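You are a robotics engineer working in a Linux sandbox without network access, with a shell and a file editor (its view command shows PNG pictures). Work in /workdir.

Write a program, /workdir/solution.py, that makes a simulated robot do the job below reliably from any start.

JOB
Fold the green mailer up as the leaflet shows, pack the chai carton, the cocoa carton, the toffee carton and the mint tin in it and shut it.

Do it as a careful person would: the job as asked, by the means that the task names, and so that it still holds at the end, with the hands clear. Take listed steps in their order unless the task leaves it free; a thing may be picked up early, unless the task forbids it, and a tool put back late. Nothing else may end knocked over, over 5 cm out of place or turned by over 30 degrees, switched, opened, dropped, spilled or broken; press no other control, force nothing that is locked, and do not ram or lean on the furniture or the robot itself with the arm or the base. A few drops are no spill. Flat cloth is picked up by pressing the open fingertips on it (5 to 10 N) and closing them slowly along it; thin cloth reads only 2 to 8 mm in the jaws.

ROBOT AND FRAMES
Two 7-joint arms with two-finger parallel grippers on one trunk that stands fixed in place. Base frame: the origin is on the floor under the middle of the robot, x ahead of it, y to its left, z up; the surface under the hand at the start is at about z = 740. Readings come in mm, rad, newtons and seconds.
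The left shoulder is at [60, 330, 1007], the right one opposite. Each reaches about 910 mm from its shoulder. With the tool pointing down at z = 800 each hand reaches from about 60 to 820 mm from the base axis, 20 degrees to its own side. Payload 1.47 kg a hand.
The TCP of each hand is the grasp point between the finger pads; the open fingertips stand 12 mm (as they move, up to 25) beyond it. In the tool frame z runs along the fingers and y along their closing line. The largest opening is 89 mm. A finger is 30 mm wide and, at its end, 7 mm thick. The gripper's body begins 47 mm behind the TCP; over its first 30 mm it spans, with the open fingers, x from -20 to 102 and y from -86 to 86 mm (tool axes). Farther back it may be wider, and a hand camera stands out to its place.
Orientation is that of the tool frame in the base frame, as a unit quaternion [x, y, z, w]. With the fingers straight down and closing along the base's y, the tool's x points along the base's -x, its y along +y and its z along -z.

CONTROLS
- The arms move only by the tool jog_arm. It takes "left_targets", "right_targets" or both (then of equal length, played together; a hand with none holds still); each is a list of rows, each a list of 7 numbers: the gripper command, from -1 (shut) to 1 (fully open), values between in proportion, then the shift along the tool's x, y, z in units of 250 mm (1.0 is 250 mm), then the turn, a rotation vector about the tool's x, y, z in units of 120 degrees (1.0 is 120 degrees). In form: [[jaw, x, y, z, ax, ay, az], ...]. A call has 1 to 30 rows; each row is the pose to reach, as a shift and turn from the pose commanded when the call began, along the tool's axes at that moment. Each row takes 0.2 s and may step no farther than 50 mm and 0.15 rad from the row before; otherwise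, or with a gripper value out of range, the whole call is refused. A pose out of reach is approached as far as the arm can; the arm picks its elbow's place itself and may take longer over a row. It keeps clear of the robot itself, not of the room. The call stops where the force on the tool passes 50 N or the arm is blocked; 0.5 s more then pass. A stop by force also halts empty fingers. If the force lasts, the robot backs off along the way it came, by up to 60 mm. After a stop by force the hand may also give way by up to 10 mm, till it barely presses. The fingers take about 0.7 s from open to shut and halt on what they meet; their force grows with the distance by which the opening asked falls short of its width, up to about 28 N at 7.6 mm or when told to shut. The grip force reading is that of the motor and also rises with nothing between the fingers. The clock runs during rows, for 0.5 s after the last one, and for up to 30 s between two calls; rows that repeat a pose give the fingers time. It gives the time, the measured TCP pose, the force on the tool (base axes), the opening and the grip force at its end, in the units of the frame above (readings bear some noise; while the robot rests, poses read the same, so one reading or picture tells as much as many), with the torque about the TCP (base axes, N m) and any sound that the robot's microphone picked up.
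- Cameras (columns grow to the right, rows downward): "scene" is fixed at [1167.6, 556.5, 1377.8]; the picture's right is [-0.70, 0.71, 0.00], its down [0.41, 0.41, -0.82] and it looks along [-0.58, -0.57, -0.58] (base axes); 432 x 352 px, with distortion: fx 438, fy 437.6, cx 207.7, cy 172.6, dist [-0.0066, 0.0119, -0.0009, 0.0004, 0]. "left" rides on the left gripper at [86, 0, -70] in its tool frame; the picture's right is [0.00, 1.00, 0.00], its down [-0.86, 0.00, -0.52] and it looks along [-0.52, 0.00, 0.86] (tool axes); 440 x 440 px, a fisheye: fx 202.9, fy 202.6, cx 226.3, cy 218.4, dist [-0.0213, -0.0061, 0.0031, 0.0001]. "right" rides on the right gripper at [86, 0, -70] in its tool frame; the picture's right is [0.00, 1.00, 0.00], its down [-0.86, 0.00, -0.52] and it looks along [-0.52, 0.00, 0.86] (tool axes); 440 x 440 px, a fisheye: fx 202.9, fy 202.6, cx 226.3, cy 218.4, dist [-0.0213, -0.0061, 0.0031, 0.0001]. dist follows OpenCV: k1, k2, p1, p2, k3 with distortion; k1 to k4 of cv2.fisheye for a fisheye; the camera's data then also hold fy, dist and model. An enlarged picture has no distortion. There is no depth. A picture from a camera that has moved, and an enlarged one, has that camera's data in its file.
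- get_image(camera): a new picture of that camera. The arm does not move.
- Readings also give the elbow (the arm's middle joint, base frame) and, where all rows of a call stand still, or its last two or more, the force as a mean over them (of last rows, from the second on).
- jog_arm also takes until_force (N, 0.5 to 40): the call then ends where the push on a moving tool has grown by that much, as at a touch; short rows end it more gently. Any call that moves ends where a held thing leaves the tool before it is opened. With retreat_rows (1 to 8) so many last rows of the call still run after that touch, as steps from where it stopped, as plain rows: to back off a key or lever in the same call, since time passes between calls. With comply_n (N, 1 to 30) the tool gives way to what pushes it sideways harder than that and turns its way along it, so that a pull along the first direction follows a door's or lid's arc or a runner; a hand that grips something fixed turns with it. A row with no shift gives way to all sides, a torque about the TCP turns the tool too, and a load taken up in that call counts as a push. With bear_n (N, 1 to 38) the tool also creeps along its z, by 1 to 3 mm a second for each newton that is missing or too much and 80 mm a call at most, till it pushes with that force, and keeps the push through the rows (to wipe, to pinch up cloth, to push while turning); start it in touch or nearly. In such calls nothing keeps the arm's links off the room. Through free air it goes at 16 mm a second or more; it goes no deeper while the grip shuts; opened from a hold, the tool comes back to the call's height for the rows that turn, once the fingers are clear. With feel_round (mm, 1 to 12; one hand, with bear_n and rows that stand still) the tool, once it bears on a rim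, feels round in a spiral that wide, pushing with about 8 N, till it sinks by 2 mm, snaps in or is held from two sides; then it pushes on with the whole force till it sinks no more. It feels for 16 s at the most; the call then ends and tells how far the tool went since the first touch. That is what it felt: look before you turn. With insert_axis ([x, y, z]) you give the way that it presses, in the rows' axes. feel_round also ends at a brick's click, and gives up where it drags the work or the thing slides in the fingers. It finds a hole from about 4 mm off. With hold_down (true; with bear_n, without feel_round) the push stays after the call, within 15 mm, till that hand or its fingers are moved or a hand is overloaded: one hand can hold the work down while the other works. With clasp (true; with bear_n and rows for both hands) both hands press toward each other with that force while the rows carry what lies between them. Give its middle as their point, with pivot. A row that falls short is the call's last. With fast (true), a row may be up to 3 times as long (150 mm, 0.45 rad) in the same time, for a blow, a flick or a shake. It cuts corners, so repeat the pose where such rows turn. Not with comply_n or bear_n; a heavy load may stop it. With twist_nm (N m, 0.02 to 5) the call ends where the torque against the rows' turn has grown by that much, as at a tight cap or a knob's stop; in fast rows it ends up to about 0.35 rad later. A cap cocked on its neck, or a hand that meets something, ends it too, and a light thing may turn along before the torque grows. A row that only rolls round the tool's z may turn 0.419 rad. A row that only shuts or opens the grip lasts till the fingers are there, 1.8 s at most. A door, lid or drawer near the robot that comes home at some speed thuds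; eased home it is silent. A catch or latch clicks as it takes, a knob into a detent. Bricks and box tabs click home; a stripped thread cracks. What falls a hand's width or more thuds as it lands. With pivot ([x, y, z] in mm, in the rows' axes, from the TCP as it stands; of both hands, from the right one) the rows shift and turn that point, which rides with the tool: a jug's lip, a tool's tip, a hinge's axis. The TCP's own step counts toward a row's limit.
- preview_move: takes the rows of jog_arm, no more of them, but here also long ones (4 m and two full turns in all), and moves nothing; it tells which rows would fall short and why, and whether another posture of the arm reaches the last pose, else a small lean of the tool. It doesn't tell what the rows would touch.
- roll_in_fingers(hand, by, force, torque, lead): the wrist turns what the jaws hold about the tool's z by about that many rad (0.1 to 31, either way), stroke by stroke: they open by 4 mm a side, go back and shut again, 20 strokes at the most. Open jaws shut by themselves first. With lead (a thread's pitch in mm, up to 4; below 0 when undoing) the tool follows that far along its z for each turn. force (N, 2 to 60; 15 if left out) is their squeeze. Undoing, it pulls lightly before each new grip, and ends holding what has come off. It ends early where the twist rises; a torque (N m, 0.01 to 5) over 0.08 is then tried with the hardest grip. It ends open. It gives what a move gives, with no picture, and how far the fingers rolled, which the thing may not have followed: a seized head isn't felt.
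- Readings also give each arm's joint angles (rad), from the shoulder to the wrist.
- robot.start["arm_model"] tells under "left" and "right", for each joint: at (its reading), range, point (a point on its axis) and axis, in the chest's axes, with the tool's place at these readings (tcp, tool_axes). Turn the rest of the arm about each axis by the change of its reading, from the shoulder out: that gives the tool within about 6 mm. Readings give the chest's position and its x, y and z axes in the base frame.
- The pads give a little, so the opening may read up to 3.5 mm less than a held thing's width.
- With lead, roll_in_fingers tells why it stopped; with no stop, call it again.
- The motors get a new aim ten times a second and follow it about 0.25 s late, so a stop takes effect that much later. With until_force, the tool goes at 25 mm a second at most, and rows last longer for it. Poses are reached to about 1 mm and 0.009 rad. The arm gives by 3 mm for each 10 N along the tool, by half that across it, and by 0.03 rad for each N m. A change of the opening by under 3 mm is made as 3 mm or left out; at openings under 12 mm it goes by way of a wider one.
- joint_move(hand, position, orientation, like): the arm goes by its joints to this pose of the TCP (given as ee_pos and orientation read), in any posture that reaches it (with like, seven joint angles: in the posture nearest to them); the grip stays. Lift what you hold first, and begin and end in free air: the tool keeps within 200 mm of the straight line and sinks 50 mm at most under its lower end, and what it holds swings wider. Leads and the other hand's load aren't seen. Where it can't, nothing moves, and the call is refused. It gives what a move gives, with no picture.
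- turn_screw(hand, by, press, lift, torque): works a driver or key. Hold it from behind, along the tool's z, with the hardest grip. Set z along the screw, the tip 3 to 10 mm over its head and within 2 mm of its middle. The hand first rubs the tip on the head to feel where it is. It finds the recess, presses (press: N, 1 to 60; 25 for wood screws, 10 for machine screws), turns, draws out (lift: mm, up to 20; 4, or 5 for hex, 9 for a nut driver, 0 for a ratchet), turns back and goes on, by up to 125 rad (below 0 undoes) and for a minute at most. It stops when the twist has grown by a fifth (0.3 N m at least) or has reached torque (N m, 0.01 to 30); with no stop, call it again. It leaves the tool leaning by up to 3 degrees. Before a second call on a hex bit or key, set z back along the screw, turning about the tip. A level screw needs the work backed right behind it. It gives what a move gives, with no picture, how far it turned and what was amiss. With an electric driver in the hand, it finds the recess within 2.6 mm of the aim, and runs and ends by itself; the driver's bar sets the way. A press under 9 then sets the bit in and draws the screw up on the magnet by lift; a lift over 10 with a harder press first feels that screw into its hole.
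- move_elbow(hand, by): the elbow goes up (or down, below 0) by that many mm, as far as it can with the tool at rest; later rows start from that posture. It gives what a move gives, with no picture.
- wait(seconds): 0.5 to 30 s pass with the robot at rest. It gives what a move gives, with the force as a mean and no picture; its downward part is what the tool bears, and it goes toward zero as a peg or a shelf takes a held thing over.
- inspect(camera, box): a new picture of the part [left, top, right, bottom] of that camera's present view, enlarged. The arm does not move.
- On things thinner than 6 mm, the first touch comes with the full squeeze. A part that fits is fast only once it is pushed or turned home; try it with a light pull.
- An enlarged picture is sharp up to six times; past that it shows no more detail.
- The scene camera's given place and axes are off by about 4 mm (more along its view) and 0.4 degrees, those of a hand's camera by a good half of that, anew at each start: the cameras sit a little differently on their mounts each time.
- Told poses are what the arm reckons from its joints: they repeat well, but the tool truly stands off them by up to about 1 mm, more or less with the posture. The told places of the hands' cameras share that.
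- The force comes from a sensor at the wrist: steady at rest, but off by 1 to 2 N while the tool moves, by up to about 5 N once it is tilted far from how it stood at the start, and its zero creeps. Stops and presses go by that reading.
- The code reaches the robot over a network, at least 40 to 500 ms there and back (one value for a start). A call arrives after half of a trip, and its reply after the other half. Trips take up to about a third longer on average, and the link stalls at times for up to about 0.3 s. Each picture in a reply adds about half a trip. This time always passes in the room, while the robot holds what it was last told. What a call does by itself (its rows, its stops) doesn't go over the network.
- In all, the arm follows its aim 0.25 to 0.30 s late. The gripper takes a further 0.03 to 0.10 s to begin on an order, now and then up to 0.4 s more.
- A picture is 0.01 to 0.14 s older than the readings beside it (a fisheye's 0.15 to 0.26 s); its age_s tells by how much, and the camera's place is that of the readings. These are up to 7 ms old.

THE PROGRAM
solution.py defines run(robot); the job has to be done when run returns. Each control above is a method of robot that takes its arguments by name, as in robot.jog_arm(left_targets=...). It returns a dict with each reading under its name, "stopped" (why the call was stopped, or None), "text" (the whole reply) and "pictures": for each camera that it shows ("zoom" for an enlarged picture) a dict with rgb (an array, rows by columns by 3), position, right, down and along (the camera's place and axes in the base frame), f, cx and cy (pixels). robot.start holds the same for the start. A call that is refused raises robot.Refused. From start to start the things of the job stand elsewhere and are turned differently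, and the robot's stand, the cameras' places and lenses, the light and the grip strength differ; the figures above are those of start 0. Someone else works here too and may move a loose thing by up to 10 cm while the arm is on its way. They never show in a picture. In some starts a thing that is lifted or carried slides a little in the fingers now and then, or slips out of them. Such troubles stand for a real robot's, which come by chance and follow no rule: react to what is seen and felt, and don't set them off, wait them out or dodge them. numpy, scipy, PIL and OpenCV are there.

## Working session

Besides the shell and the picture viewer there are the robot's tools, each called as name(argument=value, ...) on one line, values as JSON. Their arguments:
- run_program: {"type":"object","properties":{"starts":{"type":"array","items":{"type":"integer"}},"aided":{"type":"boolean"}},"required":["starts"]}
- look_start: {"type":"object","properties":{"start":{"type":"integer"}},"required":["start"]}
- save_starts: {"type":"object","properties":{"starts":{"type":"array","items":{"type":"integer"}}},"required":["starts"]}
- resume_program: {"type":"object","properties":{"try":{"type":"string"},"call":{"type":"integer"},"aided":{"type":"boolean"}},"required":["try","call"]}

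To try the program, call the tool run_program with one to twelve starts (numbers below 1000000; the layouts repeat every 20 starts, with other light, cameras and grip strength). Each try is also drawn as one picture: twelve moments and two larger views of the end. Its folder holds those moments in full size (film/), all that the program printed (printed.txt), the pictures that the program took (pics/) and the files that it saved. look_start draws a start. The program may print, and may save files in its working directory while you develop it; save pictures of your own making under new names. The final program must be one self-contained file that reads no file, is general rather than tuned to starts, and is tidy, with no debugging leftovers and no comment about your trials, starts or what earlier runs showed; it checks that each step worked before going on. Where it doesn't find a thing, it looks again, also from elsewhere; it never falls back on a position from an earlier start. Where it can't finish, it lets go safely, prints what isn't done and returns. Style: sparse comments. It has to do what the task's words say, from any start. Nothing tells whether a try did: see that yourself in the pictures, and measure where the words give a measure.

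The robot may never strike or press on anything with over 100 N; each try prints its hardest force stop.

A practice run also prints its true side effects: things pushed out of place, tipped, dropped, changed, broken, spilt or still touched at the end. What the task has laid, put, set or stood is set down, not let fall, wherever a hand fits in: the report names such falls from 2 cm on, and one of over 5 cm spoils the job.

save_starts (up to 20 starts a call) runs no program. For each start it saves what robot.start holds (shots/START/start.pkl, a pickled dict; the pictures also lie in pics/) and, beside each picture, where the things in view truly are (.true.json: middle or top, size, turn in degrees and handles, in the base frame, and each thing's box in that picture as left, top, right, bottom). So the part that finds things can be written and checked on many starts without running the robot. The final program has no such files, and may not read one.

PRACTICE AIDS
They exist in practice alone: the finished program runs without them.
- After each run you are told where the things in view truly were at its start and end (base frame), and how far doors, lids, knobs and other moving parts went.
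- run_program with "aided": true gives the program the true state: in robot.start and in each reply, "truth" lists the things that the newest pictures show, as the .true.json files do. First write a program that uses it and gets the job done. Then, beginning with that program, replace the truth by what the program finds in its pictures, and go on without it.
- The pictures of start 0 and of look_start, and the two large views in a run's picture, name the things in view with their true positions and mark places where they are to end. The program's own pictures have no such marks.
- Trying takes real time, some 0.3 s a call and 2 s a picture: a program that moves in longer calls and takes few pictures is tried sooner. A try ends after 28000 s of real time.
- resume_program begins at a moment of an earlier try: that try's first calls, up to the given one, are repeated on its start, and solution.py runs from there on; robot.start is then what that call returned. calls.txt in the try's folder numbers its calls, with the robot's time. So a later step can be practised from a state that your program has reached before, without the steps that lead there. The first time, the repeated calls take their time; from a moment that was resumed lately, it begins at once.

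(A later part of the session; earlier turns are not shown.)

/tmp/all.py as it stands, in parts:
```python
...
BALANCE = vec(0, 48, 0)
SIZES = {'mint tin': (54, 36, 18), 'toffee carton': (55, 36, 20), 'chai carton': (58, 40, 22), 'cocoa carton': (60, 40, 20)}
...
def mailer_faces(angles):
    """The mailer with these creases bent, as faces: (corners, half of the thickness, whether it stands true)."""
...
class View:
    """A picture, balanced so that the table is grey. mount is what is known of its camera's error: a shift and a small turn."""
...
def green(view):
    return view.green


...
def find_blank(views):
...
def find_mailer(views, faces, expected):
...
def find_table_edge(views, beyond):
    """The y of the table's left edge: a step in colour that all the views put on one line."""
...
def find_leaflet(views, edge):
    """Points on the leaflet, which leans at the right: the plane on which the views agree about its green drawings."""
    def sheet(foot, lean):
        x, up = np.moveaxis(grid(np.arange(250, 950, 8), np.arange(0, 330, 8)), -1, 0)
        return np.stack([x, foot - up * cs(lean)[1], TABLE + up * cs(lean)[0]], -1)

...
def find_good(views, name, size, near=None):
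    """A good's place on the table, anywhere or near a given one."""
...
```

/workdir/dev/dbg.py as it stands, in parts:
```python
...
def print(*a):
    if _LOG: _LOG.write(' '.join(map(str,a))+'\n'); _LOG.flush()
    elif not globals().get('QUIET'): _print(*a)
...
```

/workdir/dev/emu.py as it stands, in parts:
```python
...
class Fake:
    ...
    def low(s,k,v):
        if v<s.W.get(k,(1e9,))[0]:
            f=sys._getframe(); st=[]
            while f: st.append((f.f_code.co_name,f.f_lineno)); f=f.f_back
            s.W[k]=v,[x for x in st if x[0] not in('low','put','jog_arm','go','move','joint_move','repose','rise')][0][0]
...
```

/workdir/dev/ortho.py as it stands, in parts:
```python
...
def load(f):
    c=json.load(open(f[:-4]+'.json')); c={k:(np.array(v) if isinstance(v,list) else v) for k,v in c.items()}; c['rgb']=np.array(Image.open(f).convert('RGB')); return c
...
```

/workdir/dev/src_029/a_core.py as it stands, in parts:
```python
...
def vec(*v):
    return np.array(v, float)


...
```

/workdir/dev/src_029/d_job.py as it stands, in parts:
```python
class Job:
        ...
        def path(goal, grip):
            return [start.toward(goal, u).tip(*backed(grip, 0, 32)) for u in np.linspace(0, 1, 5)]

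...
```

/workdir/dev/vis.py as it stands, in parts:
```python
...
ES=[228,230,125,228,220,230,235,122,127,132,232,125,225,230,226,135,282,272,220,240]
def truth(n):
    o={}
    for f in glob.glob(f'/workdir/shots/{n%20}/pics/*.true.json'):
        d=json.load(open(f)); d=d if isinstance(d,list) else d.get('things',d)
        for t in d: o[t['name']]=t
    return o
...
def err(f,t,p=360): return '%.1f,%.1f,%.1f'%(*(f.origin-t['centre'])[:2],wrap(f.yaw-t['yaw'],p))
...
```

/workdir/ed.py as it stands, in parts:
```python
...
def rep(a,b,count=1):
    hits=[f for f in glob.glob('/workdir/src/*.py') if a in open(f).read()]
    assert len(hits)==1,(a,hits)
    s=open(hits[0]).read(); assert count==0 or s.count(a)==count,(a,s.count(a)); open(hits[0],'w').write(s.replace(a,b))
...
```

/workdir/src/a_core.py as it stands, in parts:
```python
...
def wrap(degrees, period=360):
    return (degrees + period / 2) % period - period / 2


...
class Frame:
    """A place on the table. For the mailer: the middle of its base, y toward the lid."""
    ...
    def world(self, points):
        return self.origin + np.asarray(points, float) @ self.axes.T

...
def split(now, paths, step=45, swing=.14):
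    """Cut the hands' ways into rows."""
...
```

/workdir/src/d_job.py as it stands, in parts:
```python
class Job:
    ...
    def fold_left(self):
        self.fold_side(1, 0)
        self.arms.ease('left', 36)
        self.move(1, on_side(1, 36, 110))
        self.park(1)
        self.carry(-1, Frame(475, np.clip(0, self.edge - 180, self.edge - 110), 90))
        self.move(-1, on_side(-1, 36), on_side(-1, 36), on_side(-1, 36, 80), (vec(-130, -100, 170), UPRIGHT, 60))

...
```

```bash
cd /workdir && cat dev/emu.py && cat dev/dbg.py && cat mk.sh ed.py && cat /tmp/v.py
```

```text
# kinematic stand-in for the robot: truth instead of vision; prints the least clearances per step.  emu.py [-v] layouts
import sys,pickle; sys.path.insert(0,'/workdir/dev')
from vis import *
import vis
HB=np.array([(0,0,-200,45),(0,0,-150,48),(0,0,-100,45),(85,0,-85,30),(-35,0,-100,22),(0,40,-65,25),(0,-40,-65,25),(0,0,-10,20)])
class Fake:
    class Refused(Exception): pass
    def __init__(s,n):
        s.start=pickle.load(open(f'/workdir/shots/{n}/start.pkl','rb')); s.L=dict(s.start); s.t=0; s.T=truth(n); s.C={h:Chain(s.start['arm_model'][h],1007*Z) for h in HANDS}; s.W={}
        l=s.T['leaflet']; g=grid(np.arange(-210,211,10),np.arange(-160,161,10)).reshape(-1,2); s.leaf=l['centre']+(g[:,:1]*X+g[:,1:]*vec(0,-.55,.83))@turn(Z,l['yaw']+180).T; s.tree=cKDTree(s.leaf)
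        s.P={h:(vec(*s.L[h+'_ee_pos']),Rot.from_quat(s.L[h+'_orientation']).as_matrix()) for h in HANDS}
    def low(s,k,v):
        if v<s.W.get(k,(1e9,))[0]:
            f=sys._getframe(); st=[]
            while f: st.append((f.f_code.co_name,f.f_lineno)); f=f.f_back
            s.W[k]=v,[x for x in st if x[0] not in('low','put','jog_arm','go','move','joint_move','repose','rise')][0][0]
    def body(s,h):
        p,R=s.P[h]; B=s.C[h].balls(np.array(s.L[h+'_joint angles'])); return np.vstack([B,p+HB[:,:3]@R.T]),np.r_[[48]*len(B),HB[:,3]]
    def put(s,h,p,R,q=None):
        q=s.C[h].reach(np.array(s.L[h+'_joint angles'] if q is None else q),(p,R))
        if q is None: s.low(h[0]+'REACH',-1); q=np.array(s.L[h+'_joint angles'])
        s.P[h]=p,R; s.L.update({h+'_joint angles':q,h+'_ee_pos':p,h+'_orientation':Rot.from_matrix(R).as_quat()})
        B,r=s.body(h); s.low(h[0]+'leaf',(s.tree.query(B)[0]-r).min()); s.low(h[0]+'lim',200*np.abs(q-s.C[h].range).min())
        on=(B[:,1]<s.E+30)&(B[:,0]>280); on[-3:]=0
        if on.any(): s.low(h[0]+'table',(B[on,2]-r[on]).min()-TABLE)
        if s.job.box: s.low(h[0]+'box',s.box.query(B[:-7])[0].min()-48)
        (A,a),(B,b)=s.body('left'),s.body('right'); s.low('arms',(np.linalg.norm(A[:,None]-B,axis=-1)-a[:,None]-b).min())
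    def joint_move(s,hand,position,orientation,like):
        C=s.C[hand]; q=np.array(like); P,A=C.place(q); R=Rot.from_quat(orientation).as_matrix()
        for pose in split({0:(P[7],Rot.from_matrix(A[7:].T).as_matrix(),0)},{0:[(vec(*position),R,0)]})[0]: q=C.reach(q,pose)
        for u in np.linspace(s.L[hand+'_joint angles'],q,10): P,A=C.place(u); s.put(hand,P[7],A[7:].T,u)
        s.put(hand,vec(*position),R); s.t+=2; return dict(s.L)
    def wait(s,seconds): s.t+=seconds; return dict(s.L)
    def jog_arm(s,**k):
        n=max(len(v) for v in k.values() if isinstance(v,list)); s.t+=.8+.2*n; P0=dict(s.P)
        if s.job.box: s.box=cKDTree(surface(mailer_faces(s.job.bends),s.job.box))
        for i in range(n):
            for h in HANDS:
                if h+'_targets' in k:
                    w=np.array(k[h+'_targets'][i]); p,R=P0[h]; p=p+R@w[1:4]*250; s.put(h,p,R@Rot.from_rotvec(w[4:]*np.radians(120)).as_matrix())
                    o=(w[0]+1)*44.5; s.L[h+'_opening']=o+(4 if round(o+5.5,3) in(36,40,54,55,58,60) else (8 if len(s.job.bends)>9 else 3) if o<1 else 0); s.L[h+'_ft_force']=[0,0,max(0,743+58*(('wing',-1) in s.job.bends and h=='right')+finger_length(o)-p[2])*3.3]
        if V: _p(sys._getframe(2).f_code.co_name,sys._getframe(3).f_code.co_name,*[h[0]+str(np.round(s.L[h+'_joint angles'],1)) for h in HANDS if h+'_targets' in k])
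        s.L.update(stopped=None,text='heard: click',time=s.t); return dict(s.L)
_p=print; V='-v' in sys.argv
def play(n,change=None):
    r=Fake(n); T=r.T; r.E=ES[n%20]+3; j=r.job=Job(r); out=[]; fr=lambda g:Frame(*T[g]['centre'][:2],T[g]['yaw'])
    if change: change(T)
    class W:
        def __getattr__(s,n): return lambda *a:np.ones(3)
    vis.__dict__.update(print=lambda *a:out.append(' '.join(map(str,a)).replace(' carton','').replace(' tin','')) if a[0] in('fetch','retry') else 0,
        find_blank=lambda v:fr('green mailer'),refine=lambda v,i,f,frame,*a,**k:frame,find_table_edge=lambda *a:r.E,find_leaflet=lambda *a:r.leaf[::3],find_mailer=lambda v,f,e:e,find_bend=lambda v,f,b,p:b.get(p,0),
        find_good=lambda v,g,s,near=None:near or fr(g),find_jars=lambda *a:np.array([vec((950 if n%20==16 else 900)+i,r.E-126-85*k,740)+turn(Z,a)@vec(26,0,z) for i in (0,80) for k in range(3) for a in range(0,360,30) for z in range(10,81,14)]))
    j.look=lambda:[W()]*3; sl=j.slide
    def slide(shift): sl(shift); j.box=Frame(*(j.box.origin+shift*min(1,110/np.linalg.norm(shift)))[:2],j.box.yaw)
    j.slide=slide; t=time.time()
    for _,step in STEPS:
        r.W={}
        try: step(j)
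        except Failed as e: out.append('FAILED %s'%e)
        bad=['%s %.0f@%s'%(k,*v) for k,v in r.W.items() if v[0]<20]
        if bad: out.append('[%s: %s]'%(step.__name__,', '.join(bad)))
    _p(n,'; '.join(out),'%.0fs'%(time.time()-t),flush=True)
if __name__=='__main__':
    for n in sys.argv[1:]:
        if n[0]!='-': play(int(n))


_LOG=open('log.txt','w') if not globals().get('LOCAL') else None
_print=print
def print(*a):
    if _LOG: _LOG.write(' '.join(map(str,a))+'\n'); _LOG.flush()
    elif not globals().get('QUIET'): _print(*a)
def _truth(L): return {t['name'].replace('green mailer ',''):t for t in L.get('truth',[])}
_OLD={}
def _state(T,B=None,delta=False):
    if delta:
        val=lambda t:vec(t['now']) if 'now' in t else vec(*t.get('centre',[0]),t.get('yaw',0),t.get('tilt',0))
        T={n:t for n,t in T.items() if np.abs(val(t)-_OLD.get(n,0)).max()>1.9}; _OLD.update({n:val(t) for n,t in T.items()})
    m=T.get('green mailer'); o=''
    if m: o+='M %s %.0f t%.0f '%(','.join('%.0f'%v for v in (B.local(m['centre']) if B else m['centre'])),m['yaw'],m['tilt'])
    for n in SIZES:
        if n in T: o+='%s %s %.0f t%.0f '%(n[:4],','.join('%.0f'%v for v in B.local(T[n]['centre'])),T[n]['yaw'],T[n]['tilt'])
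    return o+' '.join('%s=%.0f'%(''.join(w[0] for w in n.split()) if ' ' in n else n,t['now']) for n,t in sorted(T.items()) if 'now' in t and (delta or abs(t['now'])>1.5))
def _note(s,reply):
    prev=s.last; s.last=L=reply; s.heard+=reply['text']; B=JOB.box or Frame(0,0,0); o='#%d t%.0f'%(_N[0],L['time'])
    for h in HANDS:
        p,R=s.pose(h); f=lambda v:','.join('%.0f'%x for x in v); moved=np.linalg.norm(p-prev[h+'_ee_pos'])>.6 or abs(prev[h+'_opening']-s.opening(h))>1
        F=s.force(h)@B.axes
        if moved or np.abs(s.force(h)-prev[h+'_ft_force']).max()>2: o+=' |%s'%h[0].upper()+(' %s o%.0f'%(f(B.local(p+R[:,2]*finger_length(s.opening(h)))),s.opening(h)) if moved else '')+(' F'+f(F) if np.abs(F).max()>.5 else '')+(' T'+f(100*s.torque(h)@B.axes) if np.abs(s.torque(h)).max()>.15 else '')
    if globals().get('JOINTS'): o+=' q'+' '.join(','.join('%.1f'%v for v in L[h+'_joint angles']) for h in HANDS if np.linalg.norm(s.pose(h)[0]-prev[h+'_ee_pos'])>20)
    ex=[l for l in L['text'].split('\n') if l and not l.startswith(('left_','right_','time','chest','stopped')) and 'joints allow' not in l and 'so far' not in l]
    print(o,'|',_state(_truth(L),B,1),L['stopped'] or '',ex or '')
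Arms.note=_note
import pickle,time as _time
_N=[0]; _T={}; _S={}
class _Proxy:
    def __init__(s,r): s.r=r; s.start=r.start; s.Refused=r.Refused
    def __getattr__(s,n):
        def f(**k):
            _N[0]+=1; r=getattr(s.r,n)(**k); _T.update(_truth(r)); return r
        return f
_ji=Job.__init__
def _init(s,robot):
    global JOB; JOB=s; s.box=None; _ji(s,_Proxy(robot))
    if globals().get('STATE'):
        d=pickle.loads(STATE); s.mounts=d['mounts']; s.box=Frame(*d['box']); s.goods={n:Frame(*f) for n,f in d['goods'].items()}; s.arms.aim=d['aim']; _N[0]=d['n']
        for k in ('edge','leaflet','jars','bends','packed'): setattr(s,k,d[k])
Job.__init__=_init
def _dump(s,name):
    if not s.box: return
    fr=lambda f:(*f.origin[:2],f.yaw)
    _S[_N[0]]=name,pickle.dumps(dict(n=_N[0],mounts=s.mounts,box=fr(s.box),goods={n:fr(f) for n,f in s.goods.items()},aim=s.arms.aim,**{k:getattr(s,k) for k in ('edge','leaflet','jars','bends','packed')}))
    pickle.dump(_S,open('states.pkl','wb'))
def _err(f,n,p=360):
    if not f: return 'NONE'
    t=_T.get(n); return '%.0f,%.0f,%.0f s%.2f'%(*f.origin[:2],f.yaw,getattr(f,'score',0))+(' err %.1f,%.1f,%.1f'%(*(f.origin-t['centre'])[:2],wrap(f.yaw-t['yaw'],p)) if t else '')
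_fm,_fg,_fb=find_mailer,find_good,find_bend
def find_mailer(v,faces,e):
    t=_time.process_time(); f=_fm(v,faces,e)
    if f: f.score=contrast(v,green,faces,f)[0]
    print('  SEE #%d box'%_N[0],_err(f,'green mailer'),'gap %.1f'%f.gap(e) if f else '','%.1fs'%(_time.process_time()-t)); return f
def find_good(v,name,*a,**k):
    f=_fg(v,name,*a,**k); print('  SEE #%d'%_N[0],name,_err(f,name,180)); return f
def find_bend(v,fr,b,p):
    a=_fb(v,fr,b,p); print('  BEND',p,a); return a
def zoom(j,P=(0,0,50),size=330):
    r=j.arms.robot
    if not hasattr(j,'_sc'): j._sc=r.start['pictures'].get('scene') or r.get_image(camera='scene')['pictures']['scene']
    c=j._sc; d=j.box.world(P)-c['position']; z=d@c['along']; u,v=c['cx']+c['f']*(d@c['right'])/z,c['cy']+c['f']*(d@c['down'])/z; w=min(170,c['f']*size/2/z)
    u=np.clip(u,w,432-w);v=np.clip(v,w,352-w); r=r.inspect(camera='scene',box=[int(u-w),int(v-w),int(u+w),int(v+w)])
def _wrap(step):
    def f(j):
        _dump(j,step.__name__); print('STEP',step.__name__,'#%d t%.0f'%(_N[0],j.arms.last['time']))
        try: step(j)
        except Failed as e: print('FAILED',e); raise
        except Exception:
            import traceback; print('FAILED',traceback.format_exc()); raise
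        finally:
            if j.box: zoom(j); print('END',_err(j.box,'green mailer'),'E%.0f'%(j.edge or 0),_state(_T,j.box))
    return f
_names=[s.__name__ for _,s in STEPS]
STEPS=[(n,_wrap(s)) for n,s in STEPS]
def only(a,b='shut'):
    global STEPS; STEPS=STEPS[_names.index(a):_names.index(b)+1]
#!/bin/bash
# mk.sh experiment.py : sources + debug hooks + experiment -> solution.py
cd /workdir; cat src/*.py dev/dbg.py $1 > solution.py; python3 -m py_compile solution.py
import glob
def rep(a,b,count=1):
    hits=[f for f in glob.glob('/workdir/src/*.py') if a in open(f).read()]
    assert len(hits)==1,(a,hits)
    s=open(hits[0]).read(); assert count==0 or s.count(a)==count,(a,s.count(a)); open(hits[0],'w').write(s.replace(a,b))
def redef(name,text):
    import re
    for f in glob.glob('/workdir/src/*.py'):
        s=open(f).read(); m=re.search(r'^( {0,4})def %s\(.*?(?=^ {0,%d}\S|\Z)'%(name,4 if re.search(r'^    def %s\('%name,s,re.M) else 0),s,re.M|re.S)
        if m:
            tail=m.group(0)[len(m.group(0).rstrip('\n')):]; open(f,'w').write(s[:m.start()]+(text.strip('\n')+tail if text else '')+s[m.end():]); return
    raise KeyError(name)
import sys,pickle; sys.path.insert(0,'/workdir/dev')
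from vis import *
def V(run,n):
    M=pickle.loads(list(pickle.load(open(f'/workdir/runs/{run}/states.pkl','rb')).values())[-1][1])['mounts']
    return views([f'/workdir/runs/{run}/pics/{n+i:03d}_{c}.png' for i,c in enumerate(('scene','left','right'))],M)
if __name__=='__main__':
    vs=V('029_start60',50); F=Frame(510,167,-174); fa=mailer_faces({})
    for v in vs: print(v.camera,contrast([v],green,fa,F),len(v.outline(fa,F,12)[0]),[np.round(np.nanmedian(v.at(im,F.world(grid(np.arange(-50,50,9),np.arange(0,150,9),[3])))),2) for im in (v.hue,v.saturation,v.value,v.green)])
    vs=V('029_start62',171); F=Frame(806,-215,-107); n='toffee carton'; fa=block_faces(SIZES[n])
    for v in vs: print(v.camera,contrast([v],lambda v:v.coloured(n),fa,F),contrast([v],foreign,fa,F),[np.round(np.nanmedian(v.at(im,F.world(grid(np.arange(-20,20,2),np.arange(-14,15,2),[20])))),2) for im in (v.hue,v.saturation,v.value)])
```

```bash
cd /workdir && nproc && cat dev/vis.py && ls shots && (time python3 dev/emu.py 4 16 0 17) 2>&1 | cut -c1-900
```

```text
2
import sys,glob,json,time; sys.path.insert(0,'/workdir/dev')
from ortho import load
from PIL import Image
open('/tmp/all.py','w').write(''.join(open(f).read() for f in sorted(glob.glob('/workdir/src/*.py')))); exec(compile(open('/tmp/all.py').read(),'/tmp/all.py','exec'))
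ES=[228,230,125,228,220,230,235,122,127,132,232,125,225,230,226,135,282,272,220,240]
def truth(n):
    o={}
    for f in glob.glob(f'/workdir/shots/{n%20}/pics/*.true.json'):
        d=json.load(open(f)); d=d if isinstance(d,list) else d.get('things',d)
        for t in d: o[t['name']]=t
    return o
def views(files,M=None):
    M=M or {c:np.zeros(6) for c in ('scene','left','right')}
    return [View(f.split('_')[-1][:-4],load(f),M[f.split('_')[-1][:-4]]) for f in files]
def err(f,t,p=360): return '%.1f,%.1f,%.1f'%(*(f.origin-t['centre'])[:2],wrap(f.yaw-t['yaw'],p))
def draw(v,faces,frame,im=None,k=1,col=(255,0,0)):
    im=cv2.resize(np.uint8(v.data['rgb']),None,fx=k,fy=k,interpolation=cv2.INTER_CUBIC) if im is None else im
    for p in v.project(frame.world(v.outline(faces,frame,6)[0])): cv2.circle(im,tuple(np.int32(np.round((p+.5)*k-.5))),0,col,-1)
    return im
def sheet(ims,cols):
    h=max(i.shape[0] for i in ims);w=max(i.shape[1] for i in ims); ims=[np.pad(i,((0,h-i.shape[0]),(0,w-i.shape[1]),(0,0))) for i in ims]; ims+=[ims[0]*0]*(-len(ims)%cols)
    Image.fromarray(np.vstack([np.hstack(ims[i:i+cols]) for i in range(0,len(ims),cols)])).save('/workdir/pics/m.png')
0
1
10
100
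101
102
103
104
105
106
107
108
109
11
110
111
112
113
114
115
116
117
118
119
12
13
14
15
16
17
18
19
2
3
4
5
6
7
8
9
4 fetch mint 1 lean 25 to 730,95 cost 22; fetch toffee -1 lean 25 to 680,-145 cost 8; fetch chai 1 lean 35 to 730,155 cost 12; fetch cocoa -1 lean 15 to 655,-55 cost 6; [fold_flaps: rleaf -15@fold_wing]; [shut: rleaf -3@shut_lid] 6s
16 fetch mint -1 lean 45 to 655,-97 cost 47; fetch toffee 1 lean 55 to 730,233 cost 78; fetch chai 1 lean 55 to 730,113 cost 17; fetch cocoa -1 lean 35 to 705,-67 cost 12; [fold_flaps: rleaf -5@fold_wing]; [shut: rleaf 7@shut_lid] 17s
0 fetch mint -1 lean 45 to 655,-141 cost 21; fetch toffee -1 lean 35 to 680,-51 cost 30; fetch chai 1 lean 45 to 705,129 cost 21; fetch cocoa -1 lean 15 to 730,-141 cost 6; [fold_flaps: rleaf 8@fold_wing] 12s
17 fetch toffee -1 lean 35 to 730,111 cost 25; fetch chai 1 lean 25 to 655,51 cost 13; [fold_flaps: rleaf 16@fold_wing] 8s

real	0m42.733s
user	0m42.843s
sys	0m0.060s
```

```bash
cd /workdir && python3 - <<'E'
from ed import *
rep("Frame(475, np.clip(0, self.edge - 180, self.edge - 110), 90)","Frame(475, self.edge - 115, 90)")
E
(python3 dev/emu.py 0 1 2 3 4 5 6 7 8 9 > /tmp/e1.txt 2>&1 &  python3 dev/emu.py 10 11 12 13 14 15 16 17 18 19 > /tmp/e2.txt 2>&1; wait); cat /tmp/e1.txt /tmp/e2.txt | sed -E 's/fetch //g; s/ lean / L/g; s/ to [-0-9,]+ cost / c/g' | cut -c1-600
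```

```text
0 mint -1 L45 c21; toffee -1 L35 c29; chai 1 L45 c21; cocoa -1 L15 c6 11s
1 mint -1 L55 c25; toffee -1 L15 c7; chai 1 L35 c15 5s
Traceback (most recent call last):
  File "/workdir/dev/emu.py", line 65, in <module>
    if n[0]!='-': play(int(n))
                  ~~~~^^^^^^^^
  File "/workdir/dev/emu.py", line 46, in play
    r=Fake(n); T=r.T; r.E=ES[n%20]+3; j=r.job=Job(r); out=[]; fr=lambda g:Frame(*T[g]['centre'][:2],T[g]['yaw'])
  File "/workdir/dev/emu.py", line 10, in __init__
    l=s.T['leaflet']; g=grid(np.arange(-210,211,10),np.arange(-160,161,10)).reshape(-1,2); s.leaf=l['centre']+(g[:,:1]*X+g[:,1:]*vec(0,-.55,.83))@turn(Z,l['yaw']+180).T; s.tree=cKDTree(s.leaf)
      ~~~^^^^^^^^^^^
KeyError: 'leaflet'
10 mint -1 L15 c6; toffee -1 L25 c8; chai 1 L35 c19; cocoa -1 L65 c22; [pack: rtable 13@pick] 11s
11 mint -1 L0 c3; chai 1 L55 c76; cocoa 1 L35 c19 10s
12 toffee -1 L25 c11; chai 1 L25 c9; cocoa 1 L35 c14; [pack: rleaf 12@pick] 7s
13 mint -1 L15 c7; toffee -1 L35 c14; chai 1 L35 c14 6s
14 mint -1 L35 c13; toffee 1 L35 c17; chai -1 L25 c9; cocoa 1 L45 c16 5s
15 chai -1 L15 c7; cocoa -1 L35 c15 5s
16 mint -1 L45 c52; toffee 1 L45 c87; chai 1 L55 c17; cocoa -1 L35 c12; [pack: lbox 19@set_down]; [fold_flaps: rREACH -1@hold_corner] 22s
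17 toffee -1 L35 c23; chai 1 L25 c13; [fold_flaps: rREACH -1@hold_corner] 5s
18 mint -1 L15 c5; toffee -1 L35 c13; cocoa -1 L35 c16 5s
19 mint 1 L35 c15; toffee -1 L25 c9; chai 1 L15 c10 4s
```

```bash
cd /workdir && python3 - <<'E'
from ed import *
rep("Frame(475, self.edge - 115, 90)","Frame(465, min(135, self.edge - 115), 90)")
s=open('dev/emu.py').read()
s=s.replace("l=s.T['leaflet'];","l=s.T.get('leaflet',dict(centre=vec(560,ES[n%20]-550,873),yaw=180));")
s=s.replace("s.low(h[0]+'lim',200*np.abs(q-s.C[h].range).min())","s.low(h[0]+'lim',200*np.abs(q-s.C[h].range).min()); s.low(h[0]+'J4',100*(q[3]-.45))")
open('dev/emu.py','w').write(s)
E
cat > emu.sh <<'E'
#!/bin/bash
a=();b=();i=0; for n in "$@"; do if ((i++%2)); then a+=($n); else b+=($n); fi; done
(python3 dev/emu.py ${a[@]} > /tmp/e1.txt 2>&1 &  python3 dev/emu.py ${b[@]} > /tmp/e2.txt 2>&1; wait); cat /tmp/e1.txt /tmp/e2.txt | sort -n | sed -E 's/fetch //g; s/ lean / L/g; s/ to [-0-9,]+ cost / c/g' | cut -c1-600
E
chmod +x emu.sh; ./emu.sh 2 3 4 5 6 7 8 9 16 17
```

```text
2 toffee -1 L25 c8; chai 1 L25 c11; cocoa -1 L55 c15 4s
3 toffee -1 L45 c18; chai 1 L15 c7; cocoa -1 L15 c7 5s
4 mint 1 L25 c22; toffee -1 L25 c8; chai 1 L35 c12; cocoa -1 L15 c6 6s
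5 mint -1 L45 c41; toffee -1 L0 c2; chai -1 L15 c5; cocoa 1 L25 c9 5s
6 mint -1 L15 c8; chai 1 L15 c2; cocoa -1 L25 c11 5s
7 mint -1 L0 c-2; toffee -1 L35 c25; chai -1 L45 c42; cocoa -1 L35 c16 19s
8 mint -1 L25 c11; cocoa -1 L45 c25 5s
9 mint -1 L15 c3; toffee -1 L25 c11; chai 1 L45 c19; cocoa -1 L25 c15 5s
16 mint -1 L45 c46; toffee 1 L55 c81; chai 1 L55 c17; cocoa -1 L35 c12; [fold_flaps: rleaf 20@fold_wing] 20s
17 toffee -1 L35 c23; chai 1 L25 c13 6s
```

```bash
cd /workdir && cp /tmp/v.py dev/v.py; ls runs | tail -12; ls runs/029_start61/pics | head -20 | tr '\n' ' '; grep -c . runs/029_start61/log.txt; grep -E 'SEE|STEP|END' runs/029_start61/log.txt | cut -c1-110 | head -70
```

```text
026_start56
027_start53
028_start56
029_start60
029_start61
029_start62
029_start64
029_start67
029_start71
029_start76
029_start77
030_start77
000_left.json 000_left.png 000_right.json 000_right.png 000_scene.json 000_scene.png 002_scene.json 002_scene.png 003_left.json 003_left.png 004_right.json 004_right.png 008_scene.json 008_scene.png 009_left.json 009_left.png 010_right.json 010_right.png 014_scene.json 014_scene.png 340
STEP survey #0 t0
END 497,29,154 s0.00 err 0.2,1.2,-0.5 E231 M -0,1,1 155 t0 mint -271,-131,9 78 t0 toff -310,26,10 83 t0 chai -
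STEP fold_front #15 t13
  SEE #27 box 486,108,152 s0.47 err 0.5,0.7,-0.4 gap 79.3 1.1s
  SEE #39 box 478,146,150 s0.45 err 1.6,-0.1,-0.2 gap 39.2 1.1s
  SEE #50 box 468,156,150 s0.47 err 0.2,1.2,0.1 gap 14.0 0.9s
  SEE #56 box 469,156,150 s0.24 err 0.9,1.4,0.3 gap 0.7 0.9s
END 469,156,150 s0.24 err -0.1,0.4,0.3 E231 M -0,0,2 150 t0 mint -348,-54,9 78 t0 toff -399,100,10 83 t0 chai 
STEP fold_back #68 t90
  SEE #74 box 491,150,60 s0.49 err 0.9,0.7,-0.4 gap 1.3 1.2s
  BEND ('front', 0) 130
  SEE #80 box 491,149,60 s0.39 err 0.8,0.3,-0.3 gap 0.5 1.7s
END 480,156,90 s0.00 err 0.0,1.9,0.0 E231 M -2,-0,3 90 t1 mint -125,-318,9 78 t0 toff -284,-286,10 83 t0 chai 
STEP fold_right #88 t133
  SEE #92 box 481,153,90 s0.42 err 0.7,-0.9,-0.0 gap 2.9 1.1s
  SEE #97 box 481,154,90 s0.54 err 0.6,-0.1,-0.1 gap 0.8 1.7s
  SEE #109 box 482,154,90 s0.53 err 0.5,0.3,0.3 gap 1.1 1.2s
  BEND ('back ear', -1) 95
  BEND ('front ear', -1) 105
END 482,154,90 s0.53 err -0.5,-0.7,-0.7 E231 M 1,-0,2 91 t0 mint -125,-316,9 78 t0 toff -284,-283,10 83 t0 cha
STEP fold_left #122 t203
  SEE #127 box 482,154,90 s0.47 err 0.3,-1.3,-0.9 gap 1.0 1.0s
  SEE #139 box 482,154,90 s0.51 err -0.5,-1.2,-0.1 gap 0.3 1.5s
  BEND ('back ear', 1) 90
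  BEND ('front ear', 1) 90
END 475,51,90 s0.00 err -1.0,-0.1,0.0 E231 M 0,-1,1 90 t0 mint -20,-323,9 78 t0 toff -179,-291,10 83 t0 chai 6
STEP pack #155 t274
  SEE #159 box 476,53,90 s0.40 err -0.5,2.1,0.4 gap 2.3 1.2s
  SEE #165 mint tin 798,32,76 s0.55 err 0.0,1.1,-1.6
  SEE #165 toffee carton 765,-128,83 s0.25 err -1.0,0.4,-0.1
  SEE #165 chai carton 798,112,35 s0.49 err -0.1,1.2,-0.6
  SEE #165 cocoa carton 687,153,147 s0.46 err -0.7,1.3,0.5
  SEE #171 mint tin 797,31,78 s0.40 err -0.8,0.2,-0.2
  SEE #182 mint tin 704,46,93 s0.37 err -1.1,0.5,0.3
  SEE #188 mint tin 705,48,93 s0.45 err 0.1,1.5,0.1
  SEE #196 box 477,52,90 s0.28 err 1.0,1.5,0.4 gap 1.7 1.4s
  SEE #213 toffee carton 765,-127,83 s0.24 err -0.9,0.6,-0.3
  SEE #224 toffee carton 729,-135,83 s0.27 err -0.8,1.5,-0.3
  SEE #230 toffee carton 729,-134,83 s0.37 err -0.8,1.6,0.2
  SEE #238 box 475,53,90 s0.37 err -0.8,1.5,0.4 gap 1.9 1.5s
  SEE #255 chai carton 798,112,35 s0.54 err -0.4,1.0,-0.9
  SEE #266 chai carton 656,79,6 s0.48 err 1.3,2.0,1.0
  SEE #272 chai carton 656,78,5 s0.54 err 0.8,0.9,-0.0
  SEE #280 box 474,50,91 s0.31 err -2.0,-0.6,0.6 gap 2.4 1.4s
  SEE #297 cocoa carton 687,153,146 s0.37 err -0.6,1.2,-0.1
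  SEE #305 box 477,53,90 s0.26 err 1.3,1.8,0.2 gap 4.0 1.4s
END 477,53,90 s0.26 err 1.3,1.8,0.2 E231 M -2,1,1 90 t0 mint 27,-1,12 0 t0 toff -27,-1,13 -180 t0 chai 27,2,32
STEP fold_flaps #317 t492
  SEE #323 box 476,52,91 s0.48 err -0.4,1.4,0.5 gap 1.8 0.9s
  SEE #340 box 476,53,92 s0.41 err 0.8,1.1,0.8 gap 1.4 1.1s
  SEE #353 box 477,53,91 s0.57 err -0.4,0.7,0.4 gap 1.0 1.0s
  BEND ('lid', 0) 0
  BEND ('tuck', 0) 70
  BEND ('wing', 1) 115
  BEND ('wing', -1) 100
END 477,53,91 s0.57 err -0.4,0.7,0.4 E231 M -1,-0,1 91 t0 mint 28,-2,12 2 t0 toff -26,-2,13 -179 t0 chai 28,1,
STEP shut #354 t576
  SEE #380 box 479,53,92 s0.39 err -0.1,0.6,0.5 gap 2.3 0.7s
  BEND ('lid', 0) 100
END 479,53,92 s0.39 err -0.1,0.6,0.5 E231 M -1,-0,1 91 t0 mint 28,-3,12 1 t0 toff -27,-2,13 -179 t0 chai 28,0,
```

```bash
cd /workdir && cat > dev/replay.py <<'E'
# re-run the finders on the pictures of earlier runs
import sys,pickle,os; sys.path.insert(0,'/workdir/dev')
from vis import *
CAM=('scene','left','right')
def V(run,n,M,G=None): return [View(c,load(f'{run}/pics/{n-2+i:03d}_{c}.png'),M[c],G and G[i].grey) for i,c in enumerate(CAM)]
def setup(run):
    S=pickle.loads(list(pickle.load(open(f'{run}/states.pkl','rb')).values())[-1][1]); return S,S['mounts'],V(run,4,S['mounts'])
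if __name__=='__main__':
  for run in sys.argv[1:]:
    S,M,G=setup(run); n=int(run.split('start')[1]); T=truth(n); allv=G+V(run,10,M,G)+V(run,16,M,G) if os.path.exists(f'{run}/pics/016_right.png') else None
    b=find_blank(G); E=find_table_edge(allv,b.world(BALANCE)[1]); L=find_leaflet(allv,E)
    o='%s blank %s E %.0f leaf %s'%(run[5:],err(b,T['green mailer']),E-ES[n%20],np.round(L.mean(0)-T['leaflet']['centre']) if 'leaflet' in T else ''); R={}; seen=set()
    for m in re.finditer(r'SEE #(\d+) (box|\w+ \w+) (?:NONE|([-\d,]+) s([\d.]+) err ([-\d.,]+))',open(run+'/log.txt').read()):
        k=int(m[1]); vs=V(run,k,M,G)
        if m[2]=='box':
            continue
        t=vec(*m[3].split(','))-vec(*m[5].split(',')) if m[3] else vec(*T[m[2]]['centre'][:2],T[m[2]]['yaw'])
        full=open(run+'/log.txt').read().count('SEE #%d '%k)>1
        f=find_good(vs,m[2],SIZES[m[2]],None if full else Frame(*t+1))
        R.setdefault(m[2][:4],[]).append((f.score,np.linalg.norm(f.origin[:2]-t[:2]),abs(wrap(f.yaw-t[2],180)),float(m[4] or 0)) if f else (0,0,0,float(m[4] or 0)))
    print(o,*['| %s s%.2f(%.2f) e%.1f/%.1f'%(k,np.min(v,0)[0],np.min(v,0)[3],*np.max(v,0)[1:3]) for k,v in R.items()],flush=True)
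E
(python3 dev/replay.py runs/029_start6[0124] > /tmp/e1.txt 2>&1 & python3 dev/replay.py runs/029_start{67,71,76,77} > /tmp/e2.txt 2>&1; wait); cat /tmp/e1.txt /tmp/e2.txt | cut -c1-300
python3 - <<'E'
import sys; sys.path.insert(0,'/workdir/dev')
from replay import *
run='/workdir/runs/029_start60'; S,M,G=setup(run); vs=V(run,52,M,G); f=find_mailer(vs,mailer_faces({}),Frame(500,150,-174)); print(f.origin,f.yaw,f.score)
E
```

```text
Traceback (most recent call last):
  File "/workdir/dev/replay.py", line 14, in <module>
    k=int(m[1]); vs=V(run,k,M,G)
                    ~^^^^^^^^^^^
  File "/workdir/dev/replay.py", line 5, in V
    def V(run,n,M,G=None): return [View(c,load(f'{run}/pics/{n-2+i:03d}_{c}.png'),M[c],G and G[i].grey) for i,c in enumerate(CAM)]
                                          ~~~~^^^^^^^^^^^^^^^^^^^^^^^^^^^^^^^^^^^
  File "/workdir/dev/ortho.py", line 4, in load
    c=json.load(open(f[:-4]+'.json')); c={k:(np.array(v) if isinstance(v,list) else v) for k,v in c.items()}; c['rgb']=np.array(Image.open(f).convert('RGB')); return c
                ~~~~^^^^^^^^^^^^^^^^
FileNotFoundError: [Errno 2] No such file or directory: 'runs/029_start60/pics/025_scene.json'
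Traceback (most recent call last):
  File "/workdir/dev/replay.py", line 14, in <module>
    k=int(m[1]); vs=V(run,k,M,G)
                    ~^^^^^^^^^^^
  File "/workdir/dev/replay.py", line 5, in V
    def V(run,n,M,G=None): return [View(c,load(f'{run}/pics/{n-2+i:03d}_{c}.png'),M[c],G and G[i].grey) for i,c in enumerate(CAM)]
                                          ~~~~^^^^^^^^^^^^^^^^^^^^^^^^^^^^^^^^^^^
  File "/workdir/dev/ortho.py", line 4, in load
    c=json.load(open(f[:-4]+'.json')); c={k:(np.array(v) if isinstance(v,list) else v) for k,v in c.items()}; c['rgb']=np.array(Image.open(f).convert('RGB')); return c
                ~~~~^^^^^^^^^^^^^^^^
FileNotFoundError: [Errno 2] No such file or directory: 'runs/029_start67/pics/024_scene.json'
[511.55594797 168.25632957 740.        ] -173.9841144401926 0.7844599
```

```bash
cd /workdir && ls runs/029_start60/pics/*.png | xargs -n1 basename | tr '\n' ' '; grep SEE runs/029_start60/log.txt; head -30 runs/029_start60/calls.txt | cut -c1-80 | tr '\n' ';'
```

```text
000_left.png 000_right.png 000_scene.png 002_scene.png 003_left.png 004_right.png 008_scene.png 009_left.png 010_right.png 014_scene.png 015_left.png 016_right.png 017_zoom.png 030_scene.png 031_left.png 032_right.png 042_scene.png 043_left.png 044_right.png 050_scene.png 051_left.png 052_right.png 055_scene.png 056_left.png 057_right.png 059_scene.png 060_left.png 061_right.png 062_zoom.png   SEE #27 box 531,156,186 s0.33 err 0.7,0.2,0.5 gap 88.8 1.0s
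  SEE #37 box 511,168,186 s0.34 err 0.8,0.7,-0.1 gap 23.0 1.2s
  SEE #44 box NONE  0.8s
  SEE #49 box NONE  0.7s
  SEE #53 box NONE  0.8s
1 1.2 s wait;2 1.5 s get_image;3 2.0 s get_image;4 2.5 s get_image;5 6.4 s jog_arm;6 7.7 s wait;7 8.0 s get_image;8 8.4 s get_image;9 8.9 s get_image;10 13.2 s jog_arm;11 14.5 s wait;12 14.8 s get_image;13 15.2 s get_image;14 15.7 s get_image;15 18.9 s inspect;16 21.3 s jog_arm;17 24.1 s joint_move;18 26.3 s jog_arm;19 27.4 s jog_arm;20 28.4 s jog_arm;21 29.5 s jog_arm;22 31.9 s jog_arm;23 33.7 s jog_arm;24 35.0 s wait;25 35.3 s get_image;26 35.8 s get_image;27 36.3 s get_image;28 38.5 s jog_arm;29 40.2 s jog_arm;30 41.2 s jog_arm;
```

```bash
cd /workdir && python3 - <<'E'
s=open('dev/replay.py').read()
s=s.replace("def V(run,n,M,G=None): return [View(c,load(f'{run}/pics/{n-2+i:03d}_{c}.png'),M[c],G and G[i].grey) for i,c in enumerate(CAM)]",
'''def V(run,n,M,G=None):
    calls=[int(l.split()[0]) for l in open(run+'/calls.txt') if 'get_image' in l]; files=[f for f in sorted(glob.glob(run+'/pics/*.png'),key=lambda f:int(f.split('/')[-1].split('_')[0])) if 'zoom' not in f][3:]; k=calls.index(n)
    return [View(c,load(files[k-2+i]),M[c],G and G[i].grey) for i,c in enumerate(CAM)]''')
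s=s.replace("V(run,10,M,G)+V(run,16,M,G) if os.path.exists(f'{run}/pics/016_right.png') else None","V(run,9,M,G)+V(run,14,M,G)")
open('dev/replay.py','w').write(s)
E
(python3 dev/replay.py runs/029_start6[0124] > /tmp/e1.txt 2>&1 & python3 dev/replay.py runs/029_start{67,71,76,77} > /tmp/e2.txt 2>&1; wait); cat /tmp/e1.txt /tmp/e2.txt | cut -c1-300
```

```text
029_start60 blank 0.8,0.5,-0.2 E 3 leaf [-1. 20.  6.]
029_start61 blank -0.2,0.6,-0.5 E 1 leaf [ 0. 20. 12.] | mint s0.70(0.37) e1.6/1.3 | toff s0.66(0.24) e2.1/0.8 | chai s0.35(0.48) e2.5/1.1 | coco s0.36(0.37) e1.5/0.3
029_start62 blank 0.3,-0.7,-0.1 E 7 leaf  | mint s0.88(0.57) e1.1/0.1 | toff s0.73(0.00) e0.6/1.0 | chai s0.70(0.73) e0.5/0.2 | coco s0.62(0.54) e1.0/0.1
029_start64 blank 0.4,-1.7,0.3 E 9 leaf [ 5. 14.  6.] | mint s0.57(0.39) e1.4/1.3 | toff s0.82(0.33) e1.9/1.0 | chai s0.48(0.52) e1.9/0.7 | coco s0.50(0.48) e1.2/0.6
029_start67 blank 0.8,0.2,-0.2 E 9 leaf [-1. 21.  6.] | mint s0.77(0.43) e1.0/0.3 | toff s0.56(0.12) e1.9/1.0 | chai s0.29(0.45) e1.0/1.0 | coco s0.35(0.30) e1.6/1.0
029_start71 blank -0.3,-1.6,0.2 E 6 leaf [-4. 17.  6.] | mint s0.46(0.32) e1.6/0.7 | toff s0.78(0.30) e1.5/0.3 | chai s0.00(0.00) e1.2/0.7 | coco s0.28(0.23) e1.4/0.7
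029_start76 blank -0.7,-1.2,0.1 E -2 leaf [ 6. 18.  6.] | mint s0.00(0.00) e0.8/1.7 | toff s0.55(0.26) e1.6/0.9 | chai s0.74(0.78) e1.3/0.3 | coco s0.29(0.27) e1.1/0.1
029_start77 blank -0.7,-0.7,0.5 E 9 leaf [-243.  141.   17.] | mint s0.48(0.32) e1.6/0.6 | toff s0.58(0.22) e1.8/2.0 | chai s0.39(0.36) e3.9/1.7 | coco s0.24(0.21) e2.8/3.7
```

```bash
cd /workdir && for r in 62 64 67 71 76 77; do grep -m1 END runs/029_start$r/log.txt | grep -o 'E[0-9]\+'; done | tr '\n' ' '; python3 - <<'E'
import glob,json
for n in range(20):
    o=set()
    for k in (n,n+100):
      for f in glob.glob(f'/workdir/shots/{k}/pics/*.true.json'):
        d=json.load(open(f)); d=d if isinstance(d,list) else d.get('things',d)
        for t in d:
            if 'leaf' in t['name']: o.add((k>99,*[round(v) for v in t['centre']],round(t['yaw']),*[round(v) for v in t['size']]))
    print(n,sorted(o))
E
```

```text
E131 E229 E130 E130 E279 E281 0 [(False, 571, -339, 873, -180, 420, 193, 265)]
1 [(False, 554, -332, 873, -175, 420, 193, 265), (True, 554, -332, 873, -175, 420, 193, 265)]
2 [(True, 565, -434, 873, 178, 420, 193, 265)]
3 [(True, 501, -344, 873, -180, 420, 193, 265)]
4 [(False, 541, -317, 873, -179, 420, 193, 265), (True, 541, -317, 873, -179, 420, 193, 265)]
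5 [(False, 510, -322, 873, -180, 420, 193, 265), (True, 510, -322, 873, -180, 420, 193, 265)]
6 [(False, 546, -329, 873, -174, 420, 193, 265), (True, 546, -329, 873, -174, 420, 193, 265)]
7 [(False, 499, -416, 873, 179, 420, 193, 265), (True, 499, -416, 873, 179, 420, 193, 265)]
8 [(True, 573, -447, 873, -180, 420, 193, 265)]
9 [(False, 509, -394, 873, -175, 420, 193, 265), (True, 509, -394, 873, -175, 420, 193, 265)]
10 [(False, 530, -343, 873, -179, 420, 193, 265), (True, 530, -343, 873, -179, 420, 193, 265)]
11 [(False, 582, -430, 873, 179, 420, 193, 265), (True, 582, -430, 873, 179, 420, 193, 265)]
12 [(False, 579, -322, 873, -178, 420, 193, 265), (True, 579, -322, 873, -178, 420, 193, 265)]
13 [(False, 597, -337, 873, 177, 420, 193, 265), (True, 597, -337, 873, 177, 420, 193, 265)]
14 [(False, 556, -337, 873, -176, 420, 193, 265), (True, 556, -337, 873, -176, 420, 193, 265)]
15 [(False, 513, -429, 873, 176, 420, 193, 265), (True, 513, -429, 873, 176, 420, 193, 265)]
16 [(False, 588, -276, 873, 177, 420, 193, 265), (True, 588, -276, 873, 177, 420, 193, 265)]
17 [(False, 613, -301, 873, -179, 420, 193, 265), (True, 613, -301, 873, -179, 420, 193, 265)]
18 [(False, 511, -338, 873, 177, 420, 193, 265), (True, 511, -338, 873, 177, 420, 193, 265)]
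19 [(False, 528, -313, 873, -176, 420, 193, 265), (True, 528, -313, 873, -176, 420, 193, 265)]
```

```bash
cd /workdir && python3 - <<'E'
import sys; sys.path.insert(0,'/workdir/dev')
from replay import *
run='/workdir/runs/029_start77'; S,M,G=setup(run); print(S['leaflet'].mean(0)); allv=G+V(run,9,M,G)+V(run,14,M,G)
sheet([cv2.resize(np.uint8(np.clip(v.rgb*(1-v.green[...,None])+v.green[...,None]*vec(255,0,255),0,255)),None,fx=.7,fy=.7) for v in allv],3)
E
```

```text
[ 370.         -159.89402155  890.35081933]
```

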